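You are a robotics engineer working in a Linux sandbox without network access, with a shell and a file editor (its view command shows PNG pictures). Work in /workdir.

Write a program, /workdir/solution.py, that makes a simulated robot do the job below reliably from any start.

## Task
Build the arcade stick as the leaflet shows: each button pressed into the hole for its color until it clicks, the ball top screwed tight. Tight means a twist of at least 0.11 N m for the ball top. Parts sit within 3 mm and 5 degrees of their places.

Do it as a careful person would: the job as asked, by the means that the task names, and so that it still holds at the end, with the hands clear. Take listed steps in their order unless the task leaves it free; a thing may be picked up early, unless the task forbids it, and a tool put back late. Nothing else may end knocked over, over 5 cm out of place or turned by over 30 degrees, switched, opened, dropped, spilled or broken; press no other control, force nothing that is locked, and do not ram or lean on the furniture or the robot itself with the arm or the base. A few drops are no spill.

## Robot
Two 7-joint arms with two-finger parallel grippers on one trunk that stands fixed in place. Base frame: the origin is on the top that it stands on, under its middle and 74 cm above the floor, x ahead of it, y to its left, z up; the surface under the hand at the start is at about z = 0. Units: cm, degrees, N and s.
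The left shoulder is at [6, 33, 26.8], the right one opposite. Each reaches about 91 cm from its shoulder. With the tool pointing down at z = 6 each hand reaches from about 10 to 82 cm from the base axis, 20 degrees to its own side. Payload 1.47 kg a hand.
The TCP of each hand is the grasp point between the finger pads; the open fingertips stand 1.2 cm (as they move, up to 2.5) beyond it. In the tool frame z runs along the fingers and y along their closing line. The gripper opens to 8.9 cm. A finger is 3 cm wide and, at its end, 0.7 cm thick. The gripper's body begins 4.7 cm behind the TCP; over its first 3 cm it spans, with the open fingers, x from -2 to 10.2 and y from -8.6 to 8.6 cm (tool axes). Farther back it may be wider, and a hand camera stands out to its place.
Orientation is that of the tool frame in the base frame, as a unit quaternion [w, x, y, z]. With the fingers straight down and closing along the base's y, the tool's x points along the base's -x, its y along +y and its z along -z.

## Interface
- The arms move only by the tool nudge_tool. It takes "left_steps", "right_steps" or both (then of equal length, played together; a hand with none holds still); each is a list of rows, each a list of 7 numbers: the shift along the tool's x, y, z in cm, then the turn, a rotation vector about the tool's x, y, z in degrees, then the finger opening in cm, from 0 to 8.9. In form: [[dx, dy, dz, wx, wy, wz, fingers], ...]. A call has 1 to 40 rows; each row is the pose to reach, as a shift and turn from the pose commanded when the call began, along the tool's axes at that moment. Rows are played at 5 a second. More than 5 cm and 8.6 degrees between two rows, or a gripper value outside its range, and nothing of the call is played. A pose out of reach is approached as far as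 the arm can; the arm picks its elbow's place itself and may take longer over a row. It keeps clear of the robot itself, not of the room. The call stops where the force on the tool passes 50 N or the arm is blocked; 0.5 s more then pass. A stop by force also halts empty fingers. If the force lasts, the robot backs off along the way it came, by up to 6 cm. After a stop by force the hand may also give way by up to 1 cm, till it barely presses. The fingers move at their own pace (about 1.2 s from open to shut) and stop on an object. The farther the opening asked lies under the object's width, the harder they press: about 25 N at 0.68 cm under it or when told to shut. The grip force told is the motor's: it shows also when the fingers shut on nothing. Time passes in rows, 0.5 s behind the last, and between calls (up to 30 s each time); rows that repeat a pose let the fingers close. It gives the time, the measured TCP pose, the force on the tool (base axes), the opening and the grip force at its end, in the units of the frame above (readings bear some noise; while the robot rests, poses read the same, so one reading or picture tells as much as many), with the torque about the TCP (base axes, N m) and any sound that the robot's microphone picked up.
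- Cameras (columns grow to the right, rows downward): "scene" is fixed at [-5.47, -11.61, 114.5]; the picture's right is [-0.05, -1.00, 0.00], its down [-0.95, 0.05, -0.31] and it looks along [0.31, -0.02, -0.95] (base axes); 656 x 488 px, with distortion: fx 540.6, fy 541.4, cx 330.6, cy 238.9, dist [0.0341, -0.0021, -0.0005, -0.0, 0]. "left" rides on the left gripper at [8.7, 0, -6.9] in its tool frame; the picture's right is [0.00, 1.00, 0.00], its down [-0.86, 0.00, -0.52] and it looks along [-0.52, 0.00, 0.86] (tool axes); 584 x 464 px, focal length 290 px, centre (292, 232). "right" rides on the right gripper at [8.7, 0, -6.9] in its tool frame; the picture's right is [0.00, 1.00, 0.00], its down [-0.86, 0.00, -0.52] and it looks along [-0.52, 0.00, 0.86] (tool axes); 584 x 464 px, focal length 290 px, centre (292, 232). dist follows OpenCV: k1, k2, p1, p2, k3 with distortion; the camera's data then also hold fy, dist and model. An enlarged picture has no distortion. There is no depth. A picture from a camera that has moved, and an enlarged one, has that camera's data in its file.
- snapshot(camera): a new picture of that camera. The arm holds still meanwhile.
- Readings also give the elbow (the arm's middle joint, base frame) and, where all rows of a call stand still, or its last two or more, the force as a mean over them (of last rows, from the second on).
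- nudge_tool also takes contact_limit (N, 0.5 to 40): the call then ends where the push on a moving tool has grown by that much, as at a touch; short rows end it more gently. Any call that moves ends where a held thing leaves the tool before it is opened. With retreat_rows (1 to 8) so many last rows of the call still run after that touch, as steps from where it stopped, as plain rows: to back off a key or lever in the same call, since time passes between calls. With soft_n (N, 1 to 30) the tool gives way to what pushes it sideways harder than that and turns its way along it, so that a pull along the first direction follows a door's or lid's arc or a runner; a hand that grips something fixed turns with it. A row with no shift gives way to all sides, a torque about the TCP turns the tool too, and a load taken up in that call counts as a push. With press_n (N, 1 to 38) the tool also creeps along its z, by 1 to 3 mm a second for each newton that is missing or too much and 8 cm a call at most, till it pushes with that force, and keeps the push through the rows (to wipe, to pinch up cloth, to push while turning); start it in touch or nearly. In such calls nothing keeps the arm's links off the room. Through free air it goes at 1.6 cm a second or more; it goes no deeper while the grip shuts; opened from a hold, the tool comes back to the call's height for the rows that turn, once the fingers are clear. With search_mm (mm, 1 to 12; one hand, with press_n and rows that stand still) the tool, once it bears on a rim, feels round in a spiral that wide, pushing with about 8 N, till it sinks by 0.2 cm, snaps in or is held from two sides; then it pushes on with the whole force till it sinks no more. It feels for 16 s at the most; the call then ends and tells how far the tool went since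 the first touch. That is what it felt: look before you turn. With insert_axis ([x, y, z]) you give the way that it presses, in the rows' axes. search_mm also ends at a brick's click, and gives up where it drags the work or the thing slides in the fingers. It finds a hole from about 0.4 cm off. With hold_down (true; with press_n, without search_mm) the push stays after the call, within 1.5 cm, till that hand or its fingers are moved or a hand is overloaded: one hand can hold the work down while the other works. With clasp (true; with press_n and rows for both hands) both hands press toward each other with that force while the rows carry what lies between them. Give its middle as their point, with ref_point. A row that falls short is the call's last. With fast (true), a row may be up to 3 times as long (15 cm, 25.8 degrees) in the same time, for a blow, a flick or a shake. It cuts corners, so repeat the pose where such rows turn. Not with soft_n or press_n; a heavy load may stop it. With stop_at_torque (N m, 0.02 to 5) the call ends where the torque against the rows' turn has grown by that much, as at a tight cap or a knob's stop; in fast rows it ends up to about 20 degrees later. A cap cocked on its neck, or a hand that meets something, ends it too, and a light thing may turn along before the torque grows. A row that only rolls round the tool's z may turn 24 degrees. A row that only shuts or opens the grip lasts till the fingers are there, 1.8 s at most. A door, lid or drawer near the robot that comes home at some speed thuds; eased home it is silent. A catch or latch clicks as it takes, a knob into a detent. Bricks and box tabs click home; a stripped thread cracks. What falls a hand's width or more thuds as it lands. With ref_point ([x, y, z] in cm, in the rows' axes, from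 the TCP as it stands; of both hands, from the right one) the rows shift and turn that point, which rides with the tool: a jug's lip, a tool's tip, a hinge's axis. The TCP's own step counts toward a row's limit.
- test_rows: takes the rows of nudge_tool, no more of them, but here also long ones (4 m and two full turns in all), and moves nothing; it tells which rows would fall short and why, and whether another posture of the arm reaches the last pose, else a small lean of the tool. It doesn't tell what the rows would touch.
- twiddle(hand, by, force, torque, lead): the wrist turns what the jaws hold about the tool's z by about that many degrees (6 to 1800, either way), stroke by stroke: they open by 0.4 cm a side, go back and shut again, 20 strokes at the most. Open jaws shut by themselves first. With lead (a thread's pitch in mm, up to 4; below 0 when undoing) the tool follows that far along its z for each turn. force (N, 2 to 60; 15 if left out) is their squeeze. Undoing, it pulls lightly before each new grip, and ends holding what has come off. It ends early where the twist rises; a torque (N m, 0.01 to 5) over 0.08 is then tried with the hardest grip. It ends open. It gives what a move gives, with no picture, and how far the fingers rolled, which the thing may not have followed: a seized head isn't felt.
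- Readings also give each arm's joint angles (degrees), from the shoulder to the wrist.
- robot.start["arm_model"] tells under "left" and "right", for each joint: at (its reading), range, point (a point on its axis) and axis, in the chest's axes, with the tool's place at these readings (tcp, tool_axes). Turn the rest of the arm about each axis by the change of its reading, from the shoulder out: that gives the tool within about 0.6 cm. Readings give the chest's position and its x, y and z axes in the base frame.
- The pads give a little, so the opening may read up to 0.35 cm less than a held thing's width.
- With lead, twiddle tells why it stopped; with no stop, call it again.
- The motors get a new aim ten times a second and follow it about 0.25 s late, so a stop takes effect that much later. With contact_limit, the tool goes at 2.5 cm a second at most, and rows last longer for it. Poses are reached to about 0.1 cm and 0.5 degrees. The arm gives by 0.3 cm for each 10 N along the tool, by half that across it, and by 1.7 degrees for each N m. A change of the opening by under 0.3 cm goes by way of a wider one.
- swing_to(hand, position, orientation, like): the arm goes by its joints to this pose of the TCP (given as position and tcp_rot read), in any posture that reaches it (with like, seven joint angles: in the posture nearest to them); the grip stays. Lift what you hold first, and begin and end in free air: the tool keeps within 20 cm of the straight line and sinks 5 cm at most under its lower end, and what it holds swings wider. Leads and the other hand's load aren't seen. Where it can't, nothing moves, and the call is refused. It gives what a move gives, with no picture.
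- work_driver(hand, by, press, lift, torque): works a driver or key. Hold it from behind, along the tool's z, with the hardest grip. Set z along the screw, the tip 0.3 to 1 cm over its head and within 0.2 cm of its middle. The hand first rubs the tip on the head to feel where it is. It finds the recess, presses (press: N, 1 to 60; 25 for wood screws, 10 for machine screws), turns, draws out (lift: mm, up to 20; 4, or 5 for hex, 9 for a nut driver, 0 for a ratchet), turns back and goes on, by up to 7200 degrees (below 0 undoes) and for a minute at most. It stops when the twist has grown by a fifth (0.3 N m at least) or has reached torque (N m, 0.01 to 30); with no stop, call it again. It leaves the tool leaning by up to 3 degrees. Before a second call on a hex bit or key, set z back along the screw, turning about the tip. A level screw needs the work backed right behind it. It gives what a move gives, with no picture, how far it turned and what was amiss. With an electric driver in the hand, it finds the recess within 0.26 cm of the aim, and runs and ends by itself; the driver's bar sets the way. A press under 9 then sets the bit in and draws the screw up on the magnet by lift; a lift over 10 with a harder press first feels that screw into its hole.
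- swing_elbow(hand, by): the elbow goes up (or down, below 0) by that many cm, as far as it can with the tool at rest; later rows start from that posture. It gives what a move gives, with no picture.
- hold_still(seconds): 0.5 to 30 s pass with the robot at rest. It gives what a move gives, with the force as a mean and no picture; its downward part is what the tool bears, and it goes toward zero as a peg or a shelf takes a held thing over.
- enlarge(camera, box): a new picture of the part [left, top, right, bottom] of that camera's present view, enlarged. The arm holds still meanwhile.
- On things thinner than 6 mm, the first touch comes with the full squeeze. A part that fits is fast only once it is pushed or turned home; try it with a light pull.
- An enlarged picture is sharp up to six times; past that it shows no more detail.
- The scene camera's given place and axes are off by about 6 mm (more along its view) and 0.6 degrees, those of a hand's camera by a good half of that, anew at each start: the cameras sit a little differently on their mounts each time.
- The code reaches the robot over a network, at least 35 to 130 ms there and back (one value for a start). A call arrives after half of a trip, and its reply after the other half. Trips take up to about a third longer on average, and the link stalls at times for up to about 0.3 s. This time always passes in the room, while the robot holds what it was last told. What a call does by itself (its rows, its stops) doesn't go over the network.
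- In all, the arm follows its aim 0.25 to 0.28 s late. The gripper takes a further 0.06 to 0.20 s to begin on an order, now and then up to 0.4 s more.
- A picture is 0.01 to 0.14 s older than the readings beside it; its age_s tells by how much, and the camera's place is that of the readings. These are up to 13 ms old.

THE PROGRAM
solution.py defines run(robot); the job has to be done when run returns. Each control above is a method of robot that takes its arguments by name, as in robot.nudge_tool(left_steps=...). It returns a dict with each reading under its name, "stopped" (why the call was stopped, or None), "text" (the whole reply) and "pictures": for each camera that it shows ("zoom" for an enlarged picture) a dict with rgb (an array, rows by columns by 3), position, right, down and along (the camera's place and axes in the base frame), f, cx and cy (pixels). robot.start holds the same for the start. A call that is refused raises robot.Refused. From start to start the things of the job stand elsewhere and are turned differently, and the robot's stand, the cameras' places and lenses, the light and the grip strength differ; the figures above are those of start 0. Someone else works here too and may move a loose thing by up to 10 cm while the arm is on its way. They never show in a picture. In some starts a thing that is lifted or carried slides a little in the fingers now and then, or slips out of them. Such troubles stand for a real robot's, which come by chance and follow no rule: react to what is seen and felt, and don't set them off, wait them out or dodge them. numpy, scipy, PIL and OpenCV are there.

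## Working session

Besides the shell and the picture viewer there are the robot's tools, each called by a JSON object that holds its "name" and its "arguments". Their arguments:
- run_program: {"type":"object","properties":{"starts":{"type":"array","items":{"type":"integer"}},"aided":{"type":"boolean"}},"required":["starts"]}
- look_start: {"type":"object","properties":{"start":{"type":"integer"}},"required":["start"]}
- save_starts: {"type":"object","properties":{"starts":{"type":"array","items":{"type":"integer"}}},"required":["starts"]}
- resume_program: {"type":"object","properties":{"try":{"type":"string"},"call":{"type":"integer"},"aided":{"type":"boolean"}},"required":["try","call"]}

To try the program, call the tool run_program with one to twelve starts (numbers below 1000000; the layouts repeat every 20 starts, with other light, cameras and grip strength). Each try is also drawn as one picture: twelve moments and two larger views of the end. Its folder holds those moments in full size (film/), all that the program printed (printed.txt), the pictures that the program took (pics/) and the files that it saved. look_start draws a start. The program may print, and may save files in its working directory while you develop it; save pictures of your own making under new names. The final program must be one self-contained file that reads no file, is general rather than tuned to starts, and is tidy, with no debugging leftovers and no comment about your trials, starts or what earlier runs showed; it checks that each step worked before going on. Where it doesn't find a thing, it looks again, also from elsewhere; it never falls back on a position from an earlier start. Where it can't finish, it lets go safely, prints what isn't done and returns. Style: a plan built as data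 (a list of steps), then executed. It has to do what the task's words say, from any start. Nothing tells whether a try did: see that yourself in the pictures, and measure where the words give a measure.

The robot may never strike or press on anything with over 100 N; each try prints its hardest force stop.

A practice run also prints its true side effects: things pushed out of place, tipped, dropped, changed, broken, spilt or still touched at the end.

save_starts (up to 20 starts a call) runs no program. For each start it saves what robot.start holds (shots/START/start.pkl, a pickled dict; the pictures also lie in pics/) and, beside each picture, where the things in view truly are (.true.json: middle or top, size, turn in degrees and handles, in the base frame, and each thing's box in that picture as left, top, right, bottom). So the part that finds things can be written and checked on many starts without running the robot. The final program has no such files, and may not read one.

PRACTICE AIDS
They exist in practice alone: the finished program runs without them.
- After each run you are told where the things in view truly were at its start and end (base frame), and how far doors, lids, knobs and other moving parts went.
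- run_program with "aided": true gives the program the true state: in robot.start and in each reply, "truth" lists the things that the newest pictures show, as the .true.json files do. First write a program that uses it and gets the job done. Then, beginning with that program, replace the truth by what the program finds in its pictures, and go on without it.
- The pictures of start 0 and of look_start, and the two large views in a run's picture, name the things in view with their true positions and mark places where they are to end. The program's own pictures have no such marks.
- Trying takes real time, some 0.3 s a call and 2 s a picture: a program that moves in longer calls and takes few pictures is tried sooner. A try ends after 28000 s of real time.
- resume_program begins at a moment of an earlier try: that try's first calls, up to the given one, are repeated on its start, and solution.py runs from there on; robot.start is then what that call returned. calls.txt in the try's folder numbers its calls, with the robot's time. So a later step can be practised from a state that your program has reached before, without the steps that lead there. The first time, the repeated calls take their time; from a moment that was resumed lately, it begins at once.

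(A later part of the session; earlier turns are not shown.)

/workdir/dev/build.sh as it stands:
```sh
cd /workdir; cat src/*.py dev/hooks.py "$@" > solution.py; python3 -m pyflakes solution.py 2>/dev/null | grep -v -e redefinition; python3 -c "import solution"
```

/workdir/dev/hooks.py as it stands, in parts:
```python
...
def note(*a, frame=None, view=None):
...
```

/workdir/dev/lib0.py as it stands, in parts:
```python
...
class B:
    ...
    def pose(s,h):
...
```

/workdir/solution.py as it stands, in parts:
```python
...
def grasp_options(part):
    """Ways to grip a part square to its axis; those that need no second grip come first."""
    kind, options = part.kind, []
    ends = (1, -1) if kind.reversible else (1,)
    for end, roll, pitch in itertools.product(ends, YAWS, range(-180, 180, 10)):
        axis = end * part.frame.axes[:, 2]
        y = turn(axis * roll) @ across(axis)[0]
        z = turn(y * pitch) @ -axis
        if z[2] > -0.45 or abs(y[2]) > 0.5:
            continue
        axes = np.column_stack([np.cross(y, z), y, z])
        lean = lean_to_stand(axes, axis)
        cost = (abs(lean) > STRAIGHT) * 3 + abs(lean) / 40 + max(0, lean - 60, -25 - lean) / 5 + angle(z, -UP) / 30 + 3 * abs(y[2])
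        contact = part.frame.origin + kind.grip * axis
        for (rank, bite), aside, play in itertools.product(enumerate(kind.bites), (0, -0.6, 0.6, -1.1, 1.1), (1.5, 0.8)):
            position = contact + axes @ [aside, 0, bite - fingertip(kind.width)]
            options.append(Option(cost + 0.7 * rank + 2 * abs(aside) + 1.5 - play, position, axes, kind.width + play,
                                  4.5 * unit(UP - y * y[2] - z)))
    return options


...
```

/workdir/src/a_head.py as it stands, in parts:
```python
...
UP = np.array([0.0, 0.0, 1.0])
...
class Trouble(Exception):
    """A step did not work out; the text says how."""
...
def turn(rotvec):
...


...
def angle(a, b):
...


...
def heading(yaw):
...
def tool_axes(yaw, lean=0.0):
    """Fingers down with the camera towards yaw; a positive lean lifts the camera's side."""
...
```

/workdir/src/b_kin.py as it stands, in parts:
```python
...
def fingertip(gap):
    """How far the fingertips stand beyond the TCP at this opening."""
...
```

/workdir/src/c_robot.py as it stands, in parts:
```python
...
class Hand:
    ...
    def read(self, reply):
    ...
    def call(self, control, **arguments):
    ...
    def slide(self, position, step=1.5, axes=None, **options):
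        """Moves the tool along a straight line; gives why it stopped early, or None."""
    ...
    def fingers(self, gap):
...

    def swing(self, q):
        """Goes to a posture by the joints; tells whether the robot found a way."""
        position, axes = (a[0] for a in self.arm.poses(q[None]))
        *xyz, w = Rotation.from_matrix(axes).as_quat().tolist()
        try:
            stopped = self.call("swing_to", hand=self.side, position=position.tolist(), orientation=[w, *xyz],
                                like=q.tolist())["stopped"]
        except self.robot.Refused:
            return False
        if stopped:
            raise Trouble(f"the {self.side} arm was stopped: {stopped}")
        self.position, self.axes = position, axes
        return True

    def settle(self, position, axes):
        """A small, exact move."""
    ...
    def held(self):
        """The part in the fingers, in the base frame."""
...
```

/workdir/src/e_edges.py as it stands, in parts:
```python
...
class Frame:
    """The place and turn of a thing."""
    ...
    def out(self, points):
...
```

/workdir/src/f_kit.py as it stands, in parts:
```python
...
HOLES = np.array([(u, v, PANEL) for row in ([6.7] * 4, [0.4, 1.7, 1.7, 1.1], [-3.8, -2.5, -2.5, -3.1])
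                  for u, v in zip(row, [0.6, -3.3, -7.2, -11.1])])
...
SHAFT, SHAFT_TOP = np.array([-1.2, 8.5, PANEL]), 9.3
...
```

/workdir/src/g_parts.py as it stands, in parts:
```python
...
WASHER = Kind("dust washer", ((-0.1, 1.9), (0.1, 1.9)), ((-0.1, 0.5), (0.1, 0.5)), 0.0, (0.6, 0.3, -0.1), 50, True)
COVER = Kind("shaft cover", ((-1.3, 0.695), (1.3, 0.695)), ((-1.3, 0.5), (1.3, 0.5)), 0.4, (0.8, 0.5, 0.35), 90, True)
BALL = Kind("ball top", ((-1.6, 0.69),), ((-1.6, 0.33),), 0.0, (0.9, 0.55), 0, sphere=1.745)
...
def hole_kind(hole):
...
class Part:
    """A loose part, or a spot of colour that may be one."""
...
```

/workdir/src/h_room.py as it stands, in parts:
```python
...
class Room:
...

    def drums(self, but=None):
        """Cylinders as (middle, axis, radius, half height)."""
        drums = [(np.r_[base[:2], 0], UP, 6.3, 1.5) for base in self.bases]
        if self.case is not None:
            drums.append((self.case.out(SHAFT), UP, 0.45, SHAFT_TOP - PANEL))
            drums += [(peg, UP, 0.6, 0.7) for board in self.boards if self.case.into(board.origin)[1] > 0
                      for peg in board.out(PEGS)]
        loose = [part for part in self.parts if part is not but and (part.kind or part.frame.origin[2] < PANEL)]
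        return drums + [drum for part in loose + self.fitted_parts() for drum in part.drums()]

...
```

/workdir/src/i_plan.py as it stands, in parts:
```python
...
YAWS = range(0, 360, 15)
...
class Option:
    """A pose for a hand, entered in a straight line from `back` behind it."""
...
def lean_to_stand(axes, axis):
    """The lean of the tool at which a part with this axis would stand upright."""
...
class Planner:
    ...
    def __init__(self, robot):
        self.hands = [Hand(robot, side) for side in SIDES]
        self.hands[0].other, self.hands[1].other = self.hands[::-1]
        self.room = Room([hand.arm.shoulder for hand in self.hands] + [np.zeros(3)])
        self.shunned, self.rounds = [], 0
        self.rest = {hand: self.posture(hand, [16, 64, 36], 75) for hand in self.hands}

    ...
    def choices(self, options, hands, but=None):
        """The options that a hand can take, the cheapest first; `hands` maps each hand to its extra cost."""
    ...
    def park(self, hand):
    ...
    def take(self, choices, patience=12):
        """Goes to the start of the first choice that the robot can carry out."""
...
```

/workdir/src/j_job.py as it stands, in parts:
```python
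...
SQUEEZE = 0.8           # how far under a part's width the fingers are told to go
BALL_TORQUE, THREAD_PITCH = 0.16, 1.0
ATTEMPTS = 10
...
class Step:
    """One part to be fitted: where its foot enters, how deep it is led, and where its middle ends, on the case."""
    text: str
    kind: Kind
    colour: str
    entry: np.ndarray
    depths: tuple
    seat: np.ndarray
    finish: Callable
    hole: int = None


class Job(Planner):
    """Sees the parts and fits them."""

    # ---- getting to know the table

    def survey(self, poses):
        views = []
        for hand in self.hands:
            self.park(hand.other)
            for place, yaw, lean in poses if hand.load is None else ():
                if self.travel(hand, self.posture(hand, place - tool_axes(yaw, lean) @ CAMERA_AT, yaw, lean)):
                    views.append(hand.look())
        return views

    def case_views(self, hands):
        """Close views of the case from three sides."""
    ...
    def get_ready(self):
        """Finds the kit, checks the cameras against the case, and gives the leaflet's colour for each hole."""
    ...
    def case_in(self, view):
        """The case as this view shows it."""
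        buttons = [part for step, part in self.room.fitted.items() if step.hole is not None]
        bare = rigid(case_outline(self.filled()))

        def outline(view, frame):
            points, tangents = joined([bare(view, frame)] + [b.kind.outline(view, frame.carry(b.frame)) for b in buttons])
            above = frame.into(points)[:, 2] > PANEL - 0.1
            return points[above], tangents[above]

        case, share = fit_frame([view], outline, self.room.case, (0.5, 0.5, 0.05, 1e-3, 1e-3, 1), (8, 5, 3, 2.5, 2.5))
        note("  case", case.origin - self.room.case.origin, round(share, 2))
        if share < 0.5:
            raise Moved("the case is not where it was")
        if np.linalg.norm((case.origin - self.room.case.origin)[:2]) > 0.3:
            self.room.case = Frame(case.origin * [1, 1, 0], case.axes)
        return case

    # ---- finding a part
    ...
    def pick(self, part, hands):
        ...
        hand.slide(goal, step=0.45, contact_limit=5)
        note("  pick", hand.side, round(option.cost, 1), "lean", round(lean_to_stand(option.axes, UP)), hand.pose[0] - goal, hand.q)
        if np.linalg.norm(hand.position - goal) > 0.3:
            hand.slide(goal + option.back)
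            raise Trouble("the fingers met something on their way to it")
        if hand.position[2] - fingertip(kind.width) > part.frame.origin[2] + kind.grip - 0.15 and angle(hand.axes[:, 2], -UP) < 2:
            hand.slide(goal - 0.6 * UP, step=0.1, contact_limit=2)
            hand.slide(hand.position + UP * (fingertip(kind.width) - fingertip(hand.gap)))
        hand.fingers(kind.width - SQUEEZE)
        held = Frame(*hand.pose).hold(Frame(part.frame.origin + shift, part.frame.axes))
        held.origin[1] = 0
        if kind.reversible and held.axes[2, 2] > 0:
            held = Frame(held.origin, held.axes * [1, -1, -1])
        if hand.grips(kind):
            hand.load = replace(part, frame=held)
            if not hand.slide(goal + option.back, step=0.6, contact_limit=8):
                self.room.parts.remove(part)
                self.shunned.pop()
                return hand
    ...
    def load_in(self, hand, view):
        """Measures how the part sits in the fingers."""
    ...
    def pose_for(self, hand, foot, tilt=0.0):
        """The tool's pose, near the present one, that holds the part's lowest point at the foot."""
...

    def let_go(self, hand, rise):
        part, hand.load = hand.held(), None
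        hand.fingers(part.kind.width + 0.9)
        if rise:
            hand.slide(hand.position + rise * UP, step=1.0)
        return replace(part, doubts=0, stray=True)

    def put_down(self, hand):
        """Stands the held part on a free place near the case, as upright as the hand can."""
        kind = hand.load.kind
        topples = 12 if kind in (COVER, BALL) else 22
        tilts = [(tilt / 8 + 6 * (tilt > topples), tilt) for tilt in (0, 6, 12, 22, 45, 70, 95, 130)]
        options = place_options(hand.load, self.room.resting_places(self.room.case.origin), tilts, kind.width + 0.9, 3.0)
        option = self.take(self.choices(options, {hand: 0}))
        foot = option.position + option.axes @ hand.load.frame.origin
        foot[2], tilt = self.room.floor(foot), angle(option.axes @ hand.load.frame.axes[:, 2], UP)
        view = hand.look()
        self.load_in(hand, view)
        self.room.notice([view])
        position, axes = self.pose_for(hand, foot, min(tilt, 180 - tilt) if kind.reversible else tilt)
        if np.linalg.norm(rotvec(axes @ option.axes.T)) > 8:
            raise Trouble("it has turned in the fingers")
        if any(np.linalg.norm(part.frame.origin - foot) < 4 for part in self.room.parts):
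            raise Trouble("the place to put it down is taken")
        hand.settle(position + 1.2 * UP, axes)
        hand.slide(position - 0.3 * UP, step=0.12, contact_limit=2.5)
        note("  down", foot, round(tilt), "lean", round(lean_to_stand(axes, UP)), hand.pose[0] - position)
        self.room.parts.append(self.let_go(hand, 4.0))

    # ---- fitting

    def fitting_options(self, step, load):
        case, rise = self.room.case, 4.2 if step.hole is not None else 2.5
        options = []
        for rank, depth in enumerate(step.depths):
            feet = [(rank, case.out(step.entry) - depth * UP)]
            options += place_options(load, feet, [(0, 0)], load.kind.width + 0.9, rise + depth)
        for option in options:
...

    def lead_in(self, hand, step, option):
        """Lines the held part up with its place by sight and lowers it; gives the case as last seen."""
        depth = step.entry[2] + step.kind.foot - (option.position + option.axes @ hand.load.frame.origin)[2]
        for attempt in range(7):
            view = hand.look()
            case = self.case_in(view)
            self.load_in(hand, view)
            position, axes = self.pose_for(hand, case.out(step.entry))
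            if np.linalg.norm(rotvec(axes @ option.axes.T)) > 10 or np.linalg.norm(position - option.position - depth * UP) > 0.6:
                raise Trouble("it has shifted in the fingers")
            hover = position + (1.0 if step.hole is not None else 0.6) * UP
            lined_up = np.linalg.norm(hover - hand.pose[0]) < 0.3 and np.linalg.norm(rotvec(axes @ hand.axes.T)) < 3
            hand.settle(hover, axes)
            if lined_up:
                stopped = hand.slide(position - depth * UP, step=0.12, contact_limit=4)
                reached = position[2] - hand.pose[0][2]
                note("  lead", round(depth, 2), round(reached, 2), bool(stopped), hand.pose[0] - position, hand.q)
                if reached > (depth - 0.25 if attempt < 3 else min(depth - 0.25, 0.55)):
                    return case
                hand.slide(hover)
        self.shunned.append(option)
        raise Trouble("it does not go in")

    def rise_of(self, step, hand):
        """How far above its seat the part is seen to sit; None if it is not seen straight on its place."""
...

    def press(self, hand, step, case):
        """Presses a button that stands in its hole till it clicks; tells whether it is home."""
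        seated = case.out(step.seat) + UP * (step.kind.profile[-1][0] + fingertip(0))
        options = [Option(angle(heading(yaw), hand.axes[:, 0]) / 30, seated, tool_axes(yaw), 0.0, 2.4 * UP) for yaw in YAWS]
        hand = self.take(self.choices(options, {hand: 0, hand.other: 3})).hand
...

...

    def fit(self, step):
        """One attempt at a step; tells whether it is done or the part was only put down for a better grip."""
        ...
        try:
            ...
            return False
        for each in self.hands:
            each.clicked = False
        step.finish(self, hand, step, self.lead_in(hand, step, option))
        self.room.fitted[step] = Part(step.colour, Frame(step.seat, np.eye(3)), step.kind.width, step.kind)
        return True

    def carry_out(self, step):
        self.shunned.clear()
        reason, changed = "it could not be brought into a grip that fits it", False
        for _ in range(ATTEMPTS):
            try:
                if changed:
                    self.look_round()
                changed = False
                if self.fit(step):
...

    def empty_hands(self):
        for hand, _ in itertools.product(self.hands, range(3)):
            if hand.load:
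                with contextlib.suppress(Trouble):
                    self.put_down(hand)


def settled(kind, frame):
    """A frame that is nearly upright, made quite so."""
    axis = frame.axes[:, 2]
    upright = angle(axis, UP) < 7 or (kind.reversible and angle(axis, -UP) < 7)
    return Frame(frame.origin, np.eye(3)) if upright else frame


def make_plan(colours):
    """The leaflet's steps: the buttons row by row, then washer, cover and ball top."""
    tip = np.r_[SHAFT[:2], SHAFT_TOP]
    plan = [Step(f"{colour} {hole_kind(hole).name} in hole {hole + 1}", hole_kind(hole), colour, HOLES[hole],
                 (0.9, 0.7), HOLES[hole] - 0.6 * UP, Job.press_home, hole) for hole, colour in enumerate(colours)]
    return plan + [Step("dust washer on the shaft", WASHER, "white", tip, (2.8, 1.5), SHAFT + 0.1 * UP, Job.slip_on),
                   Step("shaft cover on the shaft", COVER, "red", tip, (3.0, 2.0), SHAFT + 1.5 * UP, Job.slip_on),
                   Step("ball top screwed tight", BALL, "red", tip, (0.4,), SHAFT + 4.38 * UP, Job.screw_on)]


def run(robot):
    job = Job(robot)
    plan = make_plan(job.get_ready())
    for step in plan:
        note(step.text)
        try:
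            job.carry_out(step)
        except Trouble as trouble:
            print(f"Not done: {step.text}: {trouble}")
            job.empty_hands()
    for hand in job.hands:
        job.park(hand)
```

View /workdir/runs/015_start1/film.png

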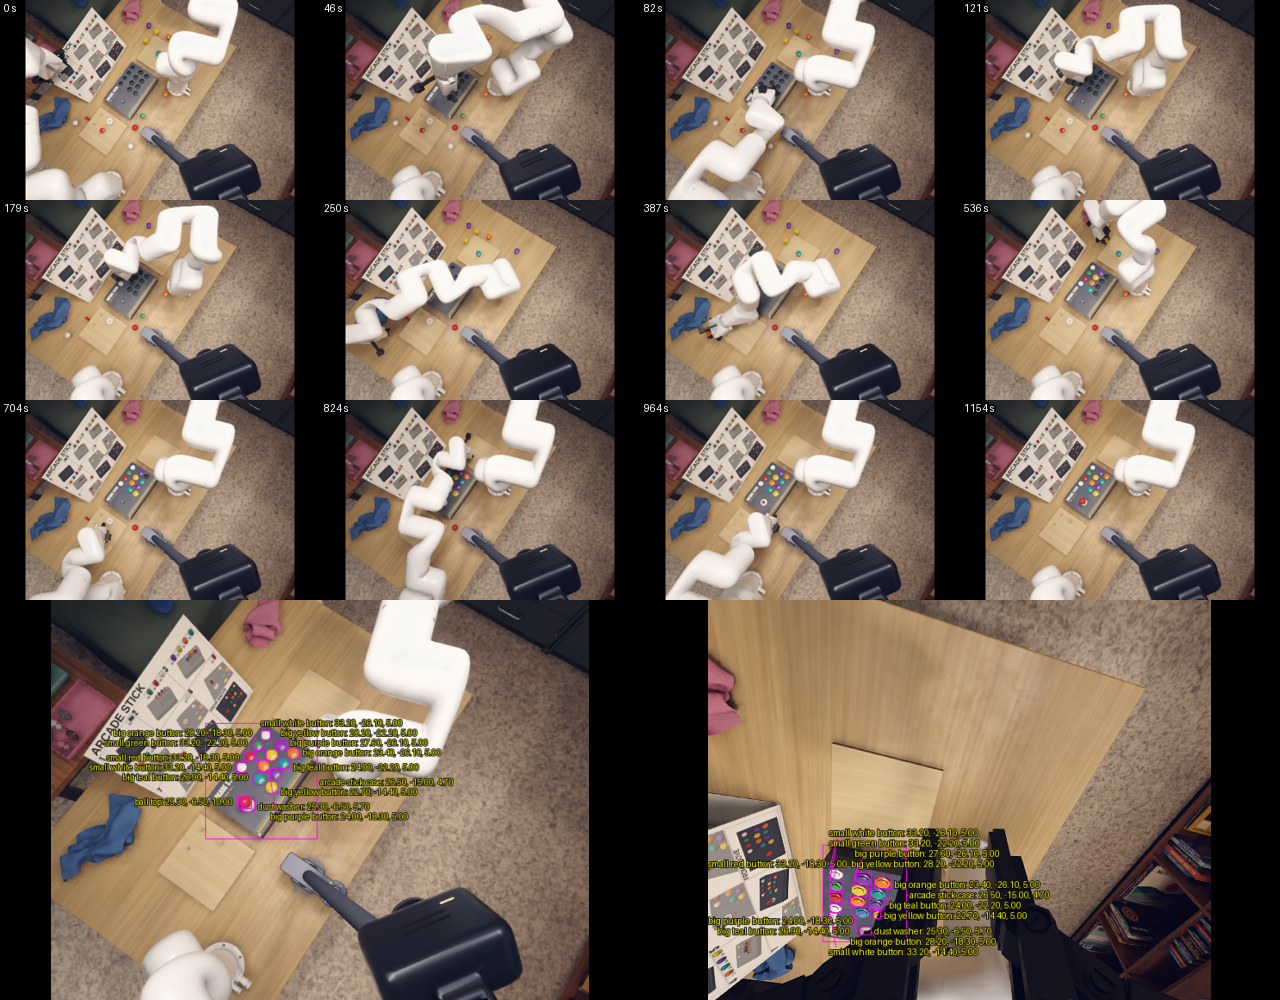

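```bash
cd /workdir && sed -n 1,22p runs/015_start1/log.txt | cut -c1-200; echo ...; grep -n -A22 'shaft cover on' runs/015_start1/log.txt | cut -c1-220; echo; grep -B4 -A5 'could not lift' runs/015_start10/log.txt | cut -c1-220; echo; grep -B4 -A6 'has moved' runs/015_start0/log.txt runs/015_start16/log.txt | cut -d/ -f3- | cut -c1-220
```

```text
80/42 ready [ 26.48 -15.02  -0.  ] 12 [-0.08  0.06 -0.5   0.09 -0.17 -0.11] [-0.18 -0.05  0.03 -0.15 -0.29 -0.25] 
80/42 white small button in hole 1 
84/46   examine white [41.95 17.87  1.4 ] small button white 0.89 tilt 0 ERR [ 0.   -0.01 -0.02] small white button T0 #1
90/52   again [ 0.64  0.31 -0.29] 0.01 tilt 0 ERR [4.14 5.8  0.39] shaft cover T90 #2
90/52   ! it has moved 
95/57   examine white [ 7.96 11.17  1.4 ] small button white 0.87 tilt 0 ERR [ 0.06 -0.03 -0.02] small white button T0 #3
108/65   again [-0.13 -0.08  0.01] 0.88 tilt 0 ERR [-0.07 -0.1  -0.01] small white button T0 #4
112/67   pick right 2.2 lean 0 [-0.03 -0.05 -0.04] [ 81.9  14.5   5.  134.9  -2.7  30.7  29.2] 
121/74   case [-0.05 -0.03  0.02] 0.99 
121/75   load [ 0.12  0.08 -0.04] -0.4 0.87 2.73 tilt 1 ERR [-0.03 -0.12  0.05] small white button T0 #5
122/77   case [-0.02 -0.04  0.03] 0.99 
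122/78   load [ 0.05 -0.05 -0.04] -0.3 0.88 2.73 tilt 0 ERR [-0.05 -0.09  0.1 ] small white button T0 #6
128/80   lead 0.9 0.87 False [-0.01 -0.   -0.87] [ 33.9 -11.6   0.7 156.4   0.4  35.2 109. ] 
138/87     call nudge_tool None snap 
138/87   press -0.05 7.9 [False, True] 
139/88 red small button in hole 2 
144/93   examine red [26.41 13.11  2.3 ] small button red 0.88 tilt 0 ERR [-0.06 -0.05  0.01] small red button T0 #7
150/99   again [ 0.   -0.01 -0.  ] 0.9 tilt 0 ERR [-0.05 -0.07  0.  ] small red button T0 #8
154/101   pick right 0.9 lean 0 [-0.04  0.05 -0.04] [ 65.2  22.1   0.9 120.8  -0.3  37.1 111.3] 
162/107   case [-0.03 -0.07  0.01] 0.99 
162/108   load [0.   0.06 0.02] -0.5 0.81 2.74 tilt 0 ERR [-0.07 -0.13 -0.  ] small red button T0 #9
163/110   case [-0.03 -0.05  0.01] 1.0 
...
175:790/580 shaft cover on the shaft 
176-795/584   examine red [38.2  12.48  1.4 ] shaft cover red 0.88 tilt 89 ERR [-0.02 -0.02 -0.04] shaft cover T90 #69
177-803/591   again [0.07 0.04 0.03] 0.93 tilt 91 ERR [ 0.05  0.02 -0.01] shaft cover T90 #70
178-807/593   pick left 10.4 lean -31 [ 0.    0.02 -0.01] [ 22.6  24.7   2.5 119.8  12.6  64.5  16.1] 
179-819/602   load [-0.11 -0.04  0.05] 59.3 0.91 1.41 tilt 44 ERR [-0.03  0.02 -0.05] shaft cover T44 #71
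180-824/604   down [ 32.4 -38.4   0.9] 45 lean 15 [ 0.   -0.11 -0.08] 
181-838/612   examine red [ 32.47 -39.08   2.28] shaft cover red 0.97 tilt 90 ERR [-0.15  0.12 -0.26] shaft cover T90 #72
182-845/618   again [ 0.03 -0.08  0.09] 0.95 tilt 90 ERR [-0.12  0.04 -0.17] shaft cover T90 #73
183-849/620   pick right 14.8 lean 0 [-0.09  0.05 -0.02] [-13.9 -12.7   1.2 169.2  -0.2  23.3  62. ] 
184-857/625     refused swing_to it found no way there; nothing moved 
185-862/630   load [-0.13  0.1  -0.17] -90.4 0.85 1.39 tilt 169 ERR [-0.02 -0.05 -0.09] shaft cover T12 #74
186-865/632   down [27.6 19.2  0.9] 168 lean 78 [0.1  0.04 1.38] 
187-880/641   examine red [27.3  19.38  2.76] shaft cover red 0.76 tilt 1 ERR [ 0.03  0.02 -0.09] shaft cover T0 #75
188-886/647   again [0.   0.04 0.09] 0.75 tilt 0 ERR [ 0.04  0.07 -0.  ] shaft cover T0 #76
189-890/649   pick left 0.7 lean 0 [ 0.02 -0.01 -0.05] [ 31.1 -19.    2.3 172.7   1.9  26.4  76.7] 
190-899/655   case [ 0.05  0.04 -0.02] 0.6 
191-899/656   load [-0.1  -0.02  0.04] 0.8 0.83 1.4 tilt 1 ERR [-0.02  0.03 -0.03] shaft cover T0 #77
192-900/658   case [ 0.05  0.05 -0.  ] 0.64 
193-900/659   load [ 0.05 -0.02 -0.07] 1.8 0.84 1.4 tilt 1 ERR [0.04 0.06 0.03] shaft cover T1 #78
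194-909/661   lead 3.0 2.96 False [-0.05 -0.01 -2.96] [ 56.9   5.1   7.  135.4  -0.5  37.9 -10.7] 
195-917/667   case [0.04 0.   0.  ] 0.76 
196-917/668   seat [ 0.02  0.06 -0.06] 0.82 tilt 0 ERR [ 0.05  0.04 -0.06] shaft cover T0 #79
197-917/668 ball top screwed tight 

612/457 orange big button in hole 12 
617/462   examine orange [ 16.99 -19.96   1.4 ] big button orange 0.93 tilt 0 ERR [ 0.09  0.06 -0.04] big orange button T0 #52
622/467   again [0.02 0.04 0.01] 0.93 tilt 0 ERR [ 0.11  0.1  -0.03] big orange button T0 #53
627/469   pick right 6.0 lean -10 [-0.11  0.17 -0.06] [ 70.3 -32.4 -22.2 177.6 -22.7  44.6  -4.7] 
633/472   ! the fingers could not lift it 
636/476   examine orange [ 17.13 -19.95   1.39] big button orange 0.91 tilt 0 ERR [ 0.11  0.1  -0.05] big orange button T0 #54
648/482   again [-0.11 -0.09  0.05] 0.89 tilt 0 ERR [0.   0.01 0.01] big orange button T0 #55
652/484   pick left 5.4 lean 10 [-0.04  0.04 -0.03] [ 77.8  23.8   0.9 123.8  -9.1  23.1  26.6] 
661/491   case [-0.11 -0.04  0.  ] 0.7 
661/492   load [-0.08 -0.06  0.03] 10.0 0.83 3.3 tilt 0 ERR [-0.09 -0.03 -0.03] big orange button T0 #56

log.txt-160/104   press -0.05 7.1 [False, True] 
log.txt-161/105 red small button in hole 2 
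log.txt-165/110   examine red [39.42 -2.7   1.4 ] small button red 0.86 tilt 0 ERR [0.   0.14 0.01] small red button T0 #8
log.txt-172/117   again [ 0.15 -0.27 -0.23] 0.26 tilt 2 ERR [-1.05  2.67 -0.22] small red button T0 #9
log.txt:172/117   ! it has moved 
log.txt-178/122   gone red [39.4  -2.66  1.41] 
log.txt-182/127   examine red [25.75 26.69  1.4 ] ball top red 1.0 tilt 0 ERR [ 0.03  0.13 -0.15] ball top T0 #10
log.txt-184/129     refused swing_to it found no way there; nothing moved 
log.txt-189/134   examine red [ 5.73 14.7   1.4 ] shaft cover red 0.93 tilt 1 ERR [0.04 0.15 0.05] shaft cover T0 #11
log.txt-194/138   examine red [40.47 -5.11  1.4 ] small button red 0.87 tilt 0 ERR [-0.03  0.15 -0.  ] small red button T0 #12
log.txt-207/147   again [-0.07 -0.18  0.06] 0.85 tilt 0 ERR [-0.1  -0.04  0.06] small red button T0 #13
--
log.txt-406/298   press -0.04 9.7 [True, False] 
log.txt-407/299 purple big button in hole 8 
log.txt-412/304   examine purple [ 35.25 -14.77   2.3 ] big button purple 0.88 tilt 1 ERR [ 0.07 -0.06  0.06] big purple button T0 #32
log.txt-416/309   again [-0.68  0.02 -0.26] 0.26 tilt 3 ERR [-2.11 -6.44 -0.2 ] big purple button T0 #33
log.txt:416/309   ! it has moved 
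log.txt-419/313   examine purple [ 41.74 -22.5    1.4 ] big button purple 0.84 tilt 1 ERR [0.07 0.01 0.  ] big purple button T0 #34
log.txt-423/318   again [0.03 0.   0.  ] 0.89 tilt 0 ERR [0.09 0.01 0.01] big purple button T0 #35
log.txt-427/320   pick left 1.2 lean 0 [-0.05  0.04 -0.03] [ 57.5  49.8  -0.3  75.2   0.4  54.9 -93. ] 
log.txt-437/326   case [ 0.04 -0.07  0.01] 0.69 
log.txt-437/327   load [ 0.03  0.06 -0.03] 4.4 0.67 3.28 tilt 4 ERR [ 0.01 -0.04  0.03] big purple button T0 #36
log.txt-438/329   case [ 0.02 -0.08  0.  ] 0.69 
```

```bash
cd /workdir && cat runs/015_start*/log.txt | grep -E ' lead | press ' | awk '{$1="";print}' | cut -c1-70 | sort | awk 'NR%3==0' | head -50; cat runs/015_start*/log.txt | grep -E ' load ' | cut -c1-150 | awk 'NR%4==0'
```

```text
 lead 0.4 0.33 True [-0.01 -0.01 -0.33] [ 11.5 -38. -1. 168.4 -0.7 49.
 lead 0.7 0.64 False [ 0.03 0.04 -0.64] [ 60.7 19.1 2.7 117.2 -0.6 44.
 lead 0.7 0.69 False [-0.01 0.03 -0.69] [ 47.4 -46.2 -22.8 177.4 -22.3
 lead 0.7 0.77 False [-0.03 0.02 -0.77] [ 70.4 30.5 2.8 102.7 2.3 37.2
 lead 0.9 0.81 False [-0.02 -0.06 -0.81] [ 20.6 -9.1 -0.2 153.5 -0.5 3
 lead 0.9 0.83 False [ 0.02 -0.06 -0.83] [ 59.3 11.1 2.7 129.3 -1.4 39
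 lead 0.9 0.86 True [ 0.02 0. -0.86] [ 22.4 -36.9 -2.7 177. 12.5 34.7 
 lead 0.9 0.87 False [-0.05 0.01 -0.87] [ 43.8 -11.8 1.1 158.7 -15.3 2
 lead 0.9 0.88 False [-0.03 0.04 -0.88] [ 31.3 -5.6 -0.5 150.4 -17.4 3
 lead 0.9 0.9 False [ 0.03 0.04 -0.9 ] [ 21.7 -8.8 -1. 153.5 0.6 35.1 
 lead 0.9 0.9 False [-0.03 0.04 -0.9 ] [ 25. -20.5 0.8 164.2 -0.1 36.4
 lead 0.9 0.91 False [ 0.01 -0.06 -0.91] [ 30.1 -14.4 -0.3 159.2 0.9 3
 lead 0.9 0.91 False [-0.01 -0.05 -0.91] [ 34.8 -12. -0.7 156.7 0.5 34
 lead 0.9 0.92 False [-0. -0.08 -0.92] [ 53.2 22.4 3.1 113.2 -16.1 44.
 lead 0.9 0.93 False [ 0.02 0.04 -0.93] [ 24.6 -19.7 -0.2 163.7 -0.4 3
 lead 0.9 0.93 False [-0.04 0.04 -0.93] [ 37.2 -22.1 5.2 165. 3.4 37.6
 lead 0.9 0.96 False [ 0.01 0.02 -0.96] [ 26.6 -30.5 -0.8 171.2 -0.2 3
 lead 0.9 0.97 False [-0.04 -0.01 -0.97] [ 50.3 28.2 1.3 103.6 12.2 50
 lead 2.8 2.71 False [-0.04 0.02 -2.71] [ 50.1 4.4 4.7 138.1 -0.2 37.2
 lead 2.8 2.86 False [ 0. 0.06 -2.86] [ 11.3 -31.3 -1.4 171.8 -0.5 39.
 lead 3.0 2.96 False [ 0.01 -0. -2.96] [ 12.1 -35.5 -2.4 171.7 -1. 42.
 lead 3.0 2.99 False [ 0.09 -0.06 -2.99] [ 55. 2.5 -0.5 138.6 0.9 37.9
 press -0.01 10.4 [False, True]
 press -0.01 9.8 [True, False]
 press -0.02 6.4 [True, False]
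 press -0.02 7.3 [False, True]
 press -0.02 9.6 [True, False]
 press -0.03 11.4 [False, True]
 press -0.03 7.3 [False, True]
 press -0.04 10.2 [False, True]
 press -0.04 11.4 [True, False]
 press -0.04 7.7 [True, False]
 press -0.04 9.7 [True, False]
 press -0.05 7.1 [False, True]
 press -0.05 9.0 [False, True]
 press -0.06 9.1 [False, True]
 press 0.01 7.2 [False, True]
 press 0.07 6.8 [True, False]
219/157   load [ 0.04 -0.01  0.06] 0.0 0.76 2.73 tilt 0 ERR [-0.01  0.01  0.01] small red button T0 #14
295/217   load [0.02 0.01 0.1 ] 0.1 0.82 2.74 tilt 0 ERR [-0.03 -0.04  0.07] small green button T0 #22
379/283   load [-0.02  0.05  0.06] -0.3 0.76 3.31 tilt 0 ERR [ 0.03  0.11 -0.02] big teal button T0 #30
456/348   load [-0.   -0.14  0.05] 0.2 0.85 3.33 tilt 1 ERR [-0.02  0.16 -0.02] big yellow button T0 #38
537/412   load [-0.01  0.04  0.  ] -0.1 0.85 3.32 tilt 0 ERR [0.06 0.12 0.06] big yellow button T0 #46
655/497   load [ 0.22  0.   -0.04] 0.1 0.81 3.27 tilt 0 ERR [0.03 0.2  0.06] big teal button T0 #56
758/559   load [-0.05 -0.01  0.05] 10.0 0.84 3.32 tilt 0 ERR [-0.04 -0.06  0.08] big orange button T0 #64
847/630   load [-0.02 -0.04  0.04] 0.3 0.79 1.42 tilt 0 ERR [ 0.05  0.19 -0.1 ] shaft cover T0 #73
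122/78   load [ 0.05 -0.05 -0.04] -0.3 0.88 2.73 tilt 0 ERR [-0.05 -0.09  0.1 ] small white button T0 #6
207/146   load [-0.01 -0.02  0.04] -10.7 0.79 2.73 tilt 0 ERR [-0.14 -0.01  0.07] small green button T0 #14
335/238   load [ 0.    0.06 -0.01] 0.1 0.82 3.33 tilt 0 ERR [ 0.   -0.01  0.04] big teal button T0 #25
420/303   load [0.   0.01 0.01] -0.1 0.85 3.32 tilt 0 ERR [-0.13 -0.08  0.01] big orange button T0 #33
504/367   load [ 0.04 -0.07 -0.04] 0.0 0.89 3.33 tilt 0 ERR [-0.08 -0.03 -0.  ] big purple button T0 #41
587/431   load [-0.11  0.02  0.04] -0.3 0.81 3.31 tilt 5 ERR [-0.02 -0.02  0.04] big purple button T5 #49
683/497   load [-0.08  0.04  0.03] -30.8 0.77 3.33 tilt 1 ERR [ 0.06  0.02 -0.09] big orange button T0 #57
766/563   load [-0.12 -0.01  0.01] 0.4 0.85 3.71 tilt 0 ERR [-0.03  0.08 -0.02] dust washer T0 #65
862/630   load [-0.13  0.1  -0.17] -90.4 0.85 1.39 tilt 169 ERR [-0.02 -0.05 -0.09] shaft cover T12 #74
972/713   load [-0.03  0.01  0.01] -10.3 0.86 3.39 tilt 0 ERR [ 0.04  0.04 -0.01] ball top T0 #88
153/98   load [ 0.01 -0.01  0.02] -9.9 0.73 2.68 tilt 0 ERR [ 0.1  -0.02  0.11] small red button T0 #8
242/169   load [ 0.17  0.12 -0.01] -0.2 0.79 2.66 tilt 1 ERR [0.01 0.17 0.02] small white button T1 #16
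320/233   load [-0.07  0.08 -0.02] 0.1 0.82 3.33 tilt 0 ERR [0.02 0.07 0.07] big orange button T0 #24
398/297   load [-0.1   0.12  0.02] 0.1 0.81 3.32 tilt 0 ERR [0.1  0.08 0.06] big purple button T0 #32
491/364   load [-0.17 -0.15  0.13] -30.1 0.79 3.32 tilt 0 ERR [0.1  0.09 0.  ] big purple button T0 #40
595/444   load [ 0.1  -0.07  0.03] 0.0 0.66 3.26 tilt 0 ERR [0.07 0.1  0.01] big teal button T0 #50
702/526   load [-0.    0.04  0.09] 0.4 0.84 3.62 tilt 1 ERR [-0.04  0.06 -0.07] dust washer T0 #60
762/571   load [ 0.13 -0.01 -0.09] 1.2 0.78 1.36 tilt 1 ERR [ 0.07 -0.12  0.1 ] shaft cover T1 #67
113/65   load [-0.03 -0.1  -0.04] 0.4 0.83 2.71 tilt 0 ERR [ 0.05 -0.05  0.  ] small white button T0 #4
235/156   load [0.01 0.01 0.04] 10.2 0.78 2.72 tilt 1 ERR [-0.05  0.01 -0.02] small green button T1 #14
316/222   load [0.01 0.02 0.  ] 0.3 0.69 3.29 tilt 0 ERR [ 0.06 -0.05  0.03] big teal button T0 #22
390/286   load [ 0.   -0.04  0.  ] 10.6 0.86 3.26 tilt 1 ERR [ 0.04  0.02 -0.03] big yellow button T0 #30
439/333   load [-0.01  0.01  0.02] -0.1 0.68 3.28 tilt 0 ERR [-0.03 -0.06 -0.07] big purple button T0 #38
517/397   load [ 0.06  0.01 -0.02] -0.1 0.76 3.3 tilt 5 ERR [ 0.03 -0.12  0.04] big purple button T5 #46
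601/464   load [ 0.01 -0.13  0.02] 0.3 0.81 3.28 tilt 0 ERR [-0.14  0.03 -0.07] big orange button T0 #54
686/533   load [-0.05 -0.04  0.1 ] 1.8 0.7 1.35 tilt 2 ERR [ 0.01 -0.    0.07] shaft cover T0 #63
766/589   load [ 0.09 -0.02 -0.03] 29.9 0.88 3.46 tilt 0 ERR [-0.    0.02 -0.01] ball top T1 #71
```

```bash
cd /workdir && cat dev/sv.py; python dev/sv.py 015_start1 3 0.7 71 72 73 74 75 76; grep -n -E '^(46[7-9]|47[0-3])\b' runs/015_start10/calls.txt | cut -c1-400; head -3 runs/015_start10/calls.txt | cut -c1-300
```

```text
# python3 dev/sv.py RUN COLS SCALE n1 n2 ... : saved views with the fitted outline
exec(open('dev/com.py').read())
def load(run,n):
    d=pickle.load(open(f'{run}/v{n:03d}.pkl','rb'))
    d['view']=View(d['pic'],Camera(**d['cam']),d['blind']); d['frame']=d['frame'] and Frame(**d['frame'])
    T=truth_parts(d['truth']); 
    d['t']=min(T,key=lambda t:np.linalg.norm(d['frame'].origin-t['centre']),default=None) if d['frame'] else None
    return d
if __name__=='__main__':
    run=glob.glob(f'runs/{sys.argv[1]}*')[0]; ims=[]
    for n in sys.argv[4:]:
        raw=n.endswith('r'); d=load(run,int(n.rstrip('r'))); v=d['view']; im=v.picture['rgb'].copy()
        if not raw and d['t']: draw(im,v,tkind(d['t']['name']).outline(v,d['frame'])[0])
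        cv2.putText(im,n,(5,25),0,0.9,(255,255,255),2); ims.append(im)
    mosaic(ims,int(sys.argv[2]),scale=float(sys.argv[3]))
467:467 622.8 s enlarge
468:468 623.8 s swing_to
469:469 626.8 s nudge_tool
470:470 628.9 s nudge_tool
471:471 631.3 s nudge_tool
472:472 632.9 s nudge_tool
473:473 634.8 s swing_to
1 1.4 s nudge_tool
2 2.8 s nudge_tool
3 6.4 s swing_to
```

View /workdir/pics/a.png

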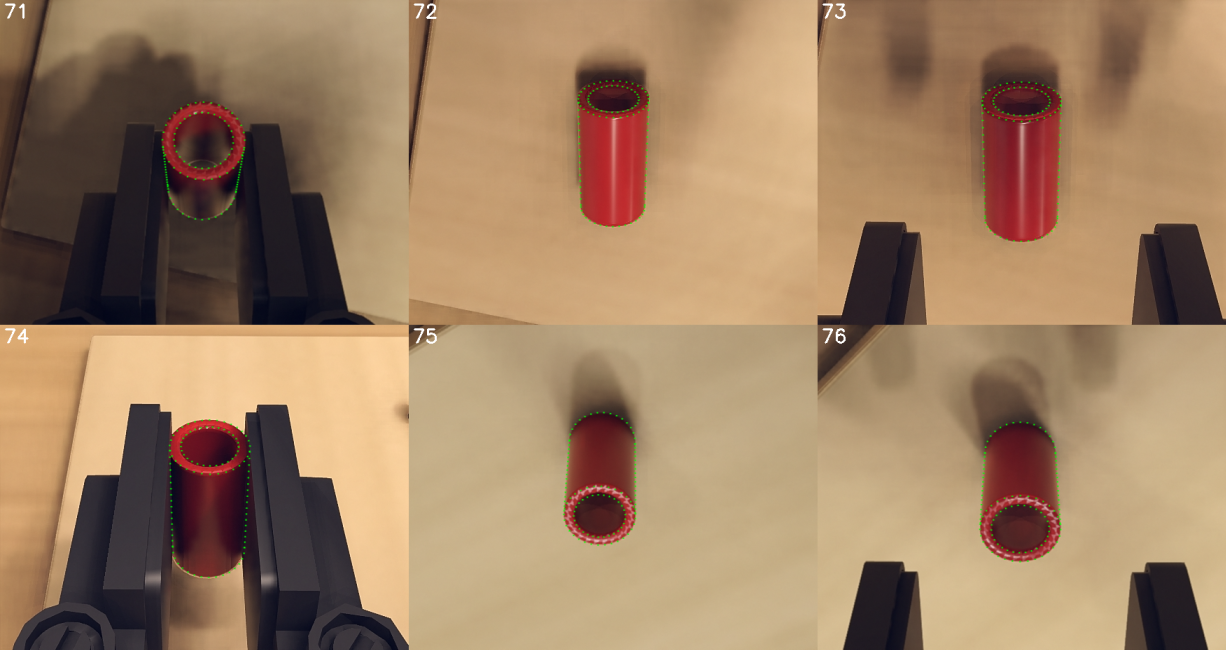

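```bash
cd /workdir && cp -r src dev/src_015 && python - <<'E'
import re
p='src/j_job.py'; s=open(p).read()
def sub(a,b):
    global s
    assert s.count(a)==1,(s.count(a),a); s=s.replace(a,b)
def between(a,b,new):
    global s
    i=s.index(a); j=s.index(b,i); s=s[:i]+new+s[j:]

sub('''    finish: Callable
    hole: int = None
''','''    finish: Callable
    hole: int = None
    needs: "Step" = None
''')
sub('''        hand.fingers(kind.width - SQUEEZE)
''','''        hand.fingers(kind.width - SQUEEZE)
        note("  grip", hand.gap, hand.pose[0] - goal)
''')
between('    def let_go(self','    def put_down','''    def let_go(self, hand):
        """Opens the fingers a little and draws them up; the part is a loose one again."""
        part, hand.load = replace(hand.held(), doubts=0, stray=True), None
        self.room.parts.append(part)
        hand.fingers(part.kind.width + 0.9)
        hand.slide(hand.position + 4 * UP, step=1.0)

''')
between('        hand.settle(position + 1.2 * UP, axes)','    # ---- fitting','''        hand.settle(position + 1.5 * UP, axes)
        for limit in (2.5, 6):
            hand.slide(position - 0.3 * UP, step=0.12, contact_limit=limit)
            note("  down", foot, round(tilt), "lean", round(lean_to_stand(axes, UP)), hand.pose[0] - position, hand.force, hand.side, hand.q)
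            if hand.pose[0][2] < position[2] + 0.3:
                break
        if hand.pose[0][2] > position[2] + 1.1:
            self.shunned.append(option)
            hand.slide(position + option.back)
            raise Trouble("something is in the way of putting it down")
        self.let_go(hand)

''')
sub('''    def lead_in(self, hand, step, option):
        """Lines the held part up with its place by sight and lowers it; gives the case as last seen."""''','''    def lead_in(self, hand, step, option):
        """Lines the held part up with its place by sight and lowers it."""''')
sub('''            case = self.case_in(view)
            self.load_in(hand, view)
            position, axes = self.pose_for(hand, case.out(step.entry))''','''            self.target = self.case_in(view)
            self.load_in(hand, view)
            position, axes = self.pose_for(hand, self.target.out(step.entry))''')
sub('''                    return case
                hand.slide(hover)''','''                    return
                hand.slide(hover)''')
between('    def press(self, hand','    def fit(self, step)','''    def come_over(self, hand, position, gap, rise):
        """Brings a hand, this one if it can, fingers down to a little above a position on the case."""
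        options = [Option(angle(heading(yaw), hand.axes[:, 0]) / 30, position, tool_axes(yaw), gap, rise * UP) for yaw in YAWS]
        return self.take(self.choices(options, {hand: 0, hand.other: 3}, but=self.room.part_at(position))).hand

    def press_home(self, hand, step):
        """Presses a button that stands in its hole till it clicks."""
        seated = self.target.out(step.seat) + UP * (step.kind.profile[-1][0] + fingertip(0))
        hand = self.come_over(hand, seated, 0.0, 2.4)
        for push, limit in ((0.4, 20), (0.8, 35)):
            hand.slide(seated - push * UP, step=0.25, contact_limit=limit)
            proud = hand.pose[0][2] - seated[2]
            note("  press", round(proud, 2), hand.force[2], [each.clicked for each in self.hands])
            hand.slide(seated + 2.4 * UP)
            if proud > 0.7:
                raise Trouble("it sits askew on its hole")
            if abs(proud) < 0.2 and any(each.clicked for each in self.hands):
                return
        rise = self.rise_of(step, hand)
        if rise is None or rise > 0.1:
            raise Trouble("it did not click home")

    def see_down(self, hand, step):
        """Checks that a part has slid down the shaft."""
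        rise = self.rise_of(step, hand)
        if rise is None or rise > 0.2:
            raise Trouble("it did not slide down the shaft")

    def screw_on(self, hand, step):
        """Turns the ball top that stands on the shaft till it is tight; one that jams on its way is undone a turn."""
        rise, tight = THREAD_LENGTH, False
        for _ in range(3):
            grip = self.target.out(step.seat) + UP * (rise + fingertip(BALL.width) - BALL.bites[0])
            hand = self.come_over(hand, grip, BALL.width + 1.2, 3.5)
            if hand.slide(grip, step=0.3, contact_limit=4):
                hand.slide(grip + 3.5 * UP)
                break
            if tight:
                hand.twiddle(-360, -THREAD_PITCH)
            stopped = next(filter(None, (hand.twiddle(1080, THREAD_PITCH, torque=BALL_TORQUE) for _ in range(4))), "")
            hand.slide(grip + 3.5 * UP)
            rise, tight = self.rise_of(step, hand), "torque asked" in stopped
            if rise is None:
                break
            if tight and rise < 0.2:
                return
        raise Trouble("it did not come down tight")

''')
between('        for each in self.hands:\n            each.clicked = False','    def carry_out','''        for each in self.hands:
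            each.clicked = False
        try:
            self.lead_in(hand, step, option)
            self.let_go(hand)
        except Slipped:
            hand.slide(option.position + option.back)
            if self.rise_of(step, hand) is None:
                raise
        step.finish(self, hand, step)
        self.room.fit(step, Part(step.colour, Frame(step.seat, np.eye(3)), step.kind.width, step.kind))
        return True

''')
between('    def empty_hands','def settled','''    def empty_hands(self):
        for hand, _ in itertools.product(self.hands, range(4)):
            if hand.load:
                with contextlib.suppress(Trouble):
                    self.put_down(hand)

    def execute(self, plan):
        """Carries the steps out; one that fails gets a second turn after its like. Gives the reasons for those left undone."""
        undone = {}
        for _, stage in itertools.groupby(plan, key=lambda step: step.finish is Job.press_home or step):
            for step in list(stage) * 2:
                if step.needs in undone:
                    undone[step] = "the part under it is not on"
                elif step not in self.room.fitted:
                    note(step.text)
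                    try:
                        self.carry_out(step)
                        undone.pop(step, None)
                    except Trouble as trouble:
                        undone[step] = str(trouble)
                        self.empty_hands()
        return undone


''')
s=s[:s.index('def make_plan')]+'''def make_plan(colours):
    """The leaflet's steps: the buttons row by row, then washer, cover and ball top."""
    tip = np.r_[SHAFT[:2], SHAFT_TOP]
    buttons = [Step(f"{colour} {hole_kind(hole).name} in hole {hole + 1}", hole_kind(hole), colour, HOLES[hole],
                    (0.9, 0.7), HOLES[hole] - 0.6 * UP, Job.press_home, hole) for hole, colour in enumerate(colours)]
    washer = Step("dust washer on the shaft", WASHER, "white", tip, (2.8, 1.5), SHAFT + 0.1 * UP, Job.see_down)
    cover = Step("shaft cover on the shaft", COVER, "red", tip, (3.0, 2.0), SHAFT + 1.5 * UP, Job.see_down, needs=washer)
    ball = Step("ball top screwed tight", BALL, "red", tip, (0.4,), SHAFT + 4.38 * UP, Job.screw_on, needs=cover)
    return [*buttons, washer, cover, ball]


def run(robot):
    job = Job(robot)
    try:
        plan = make_plan(job.get_ready())
    except Trouble as trouble:
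        print(f"Nothing is done: {trouble}")
        return
    for step, reason in job.execute(plan).items():
        print(f"Not done: {step.text}: {reason}")
    for hand in job.hands:
        with contextlib.suppress(Trouble):
            job.park(hand)
'''
sub('BALL_TORQUE, THREAD_PITCH = 0.16, 1.0','BALL_TORQUE = 0.16      # N m\nTHREAD_PITCH = 1.0      # mm\nTHREAD_LENGTH = 0.6')
sub('''    """Sees the parts and fits them."""
''','''    """Sees the parts and fits them."""

    def __init__(self, robot):
        super().__init__(robot)
        self.rounds = 0
        self.target = None      # the case as the hand that brings a part last saw it
''')
open(p,'w').write(s)

p='src/i_plan.py'; s=open(p).read()
sub('self.shunned, self.rounds = [], 0','self.shunned = []')
open(p,'w').write(s)

p='src/c_robot.py'; s=open(p).read()
sub('''    def swing(self, q):''','''    def twiddle(self, by, lead, **options):
        """Turns what is between the fingers; gives why it stopped early, or None."""
        reply = self.call("twiddle", hand=self.side, by=by, force=15, lead=lead, **options)
        note("  twiddle", reply["stopped"], self.pose[0], reply.get("fingers rolled"), reply.get("heard"), self.gap)
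        self.asked = self.gap
        return reply["stopped"]

    def swing(self, q):''')
open(p,'w').write(s)

p='src/h_room.py'; s=open(p).read()
sub('''    def drums(self, but=None):
        """Cylinders''','''    def part_at(self, point):
        """The loose part that is known to be straight under or over a point, if any."""
        return next((part for part in self.parts[::-1] if part.kind and np.linalg.norm((part.frame.origin - point)[:2]) < 1), None)

    def fit(self, step, part):
        """Takes note of a part that is now fast on the case, in whose frame it is given."""
        self.fitted[step] = part
        place = self.case.out(part.frame.origin)
        self.parts = [loose for loose in self.parts if np.linalg.norm((loose.frame.origin - place)[:2]) > 1]

    def drums(self, but=None):
        """Cylinders''')
open(p,'w').write(s)
E
sh dev/build.sh && python -c "import solution"; grep -h -E 'lead 0.4' runs/015*/log.txt | cut -c1-60; grep -n 'SHAFT' src/f_kit.py src/e_edges.py | head
```

```text
934/687   lead 0.4 0.32 True [-0.01 -0.01 -0.32] [ 55.3 -18.
976/715   lead 0.4 0.34 True [-0.04  0.04 -0.34] [ 68.1  10.
837/630   lead 0.4 0.3 True [ 0.04 -0.   -0.3 ] [ 51.1  -0.1
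823/641   lead 0.4 0.33 True [-0.01 -0.01 -0.33] [ 11.5 -38.
src/f_kit.py:10:SHAFT, SHAFT_TOP = np.array([-1.2, 8.5, PANEL]), 9.3
```

```bash
cd /workdir && python - <<'E'
p='src/j_job.py'; s=open(p).read()
a='''                hand.slide(grip + 3.5 * UP)
                break
'''
assert s.count(a)==1
s=s.replace(a,a.replace('break','continue')); open(p,'w').write(s)
E
sh dev/build.sh && python -m pyflakes solution.py 2>/dev/null | head; cat > dev/sum.sh <<'E'
#!/bin/sh
# sh dev/sum.sh RUNPREFIX : the unusual lines of each log
for d in runs/$1_*; do echo "== $d"; cat $d/printed.txt | grep -v '^$' | head -8; grep -E '!|gone|round|down|END|test|Error|call ' $d/log.txt | grep -v -E 'None snap|torque asked' | cut -c1-${2:-130}; done
E
```

```text
(no output)
```

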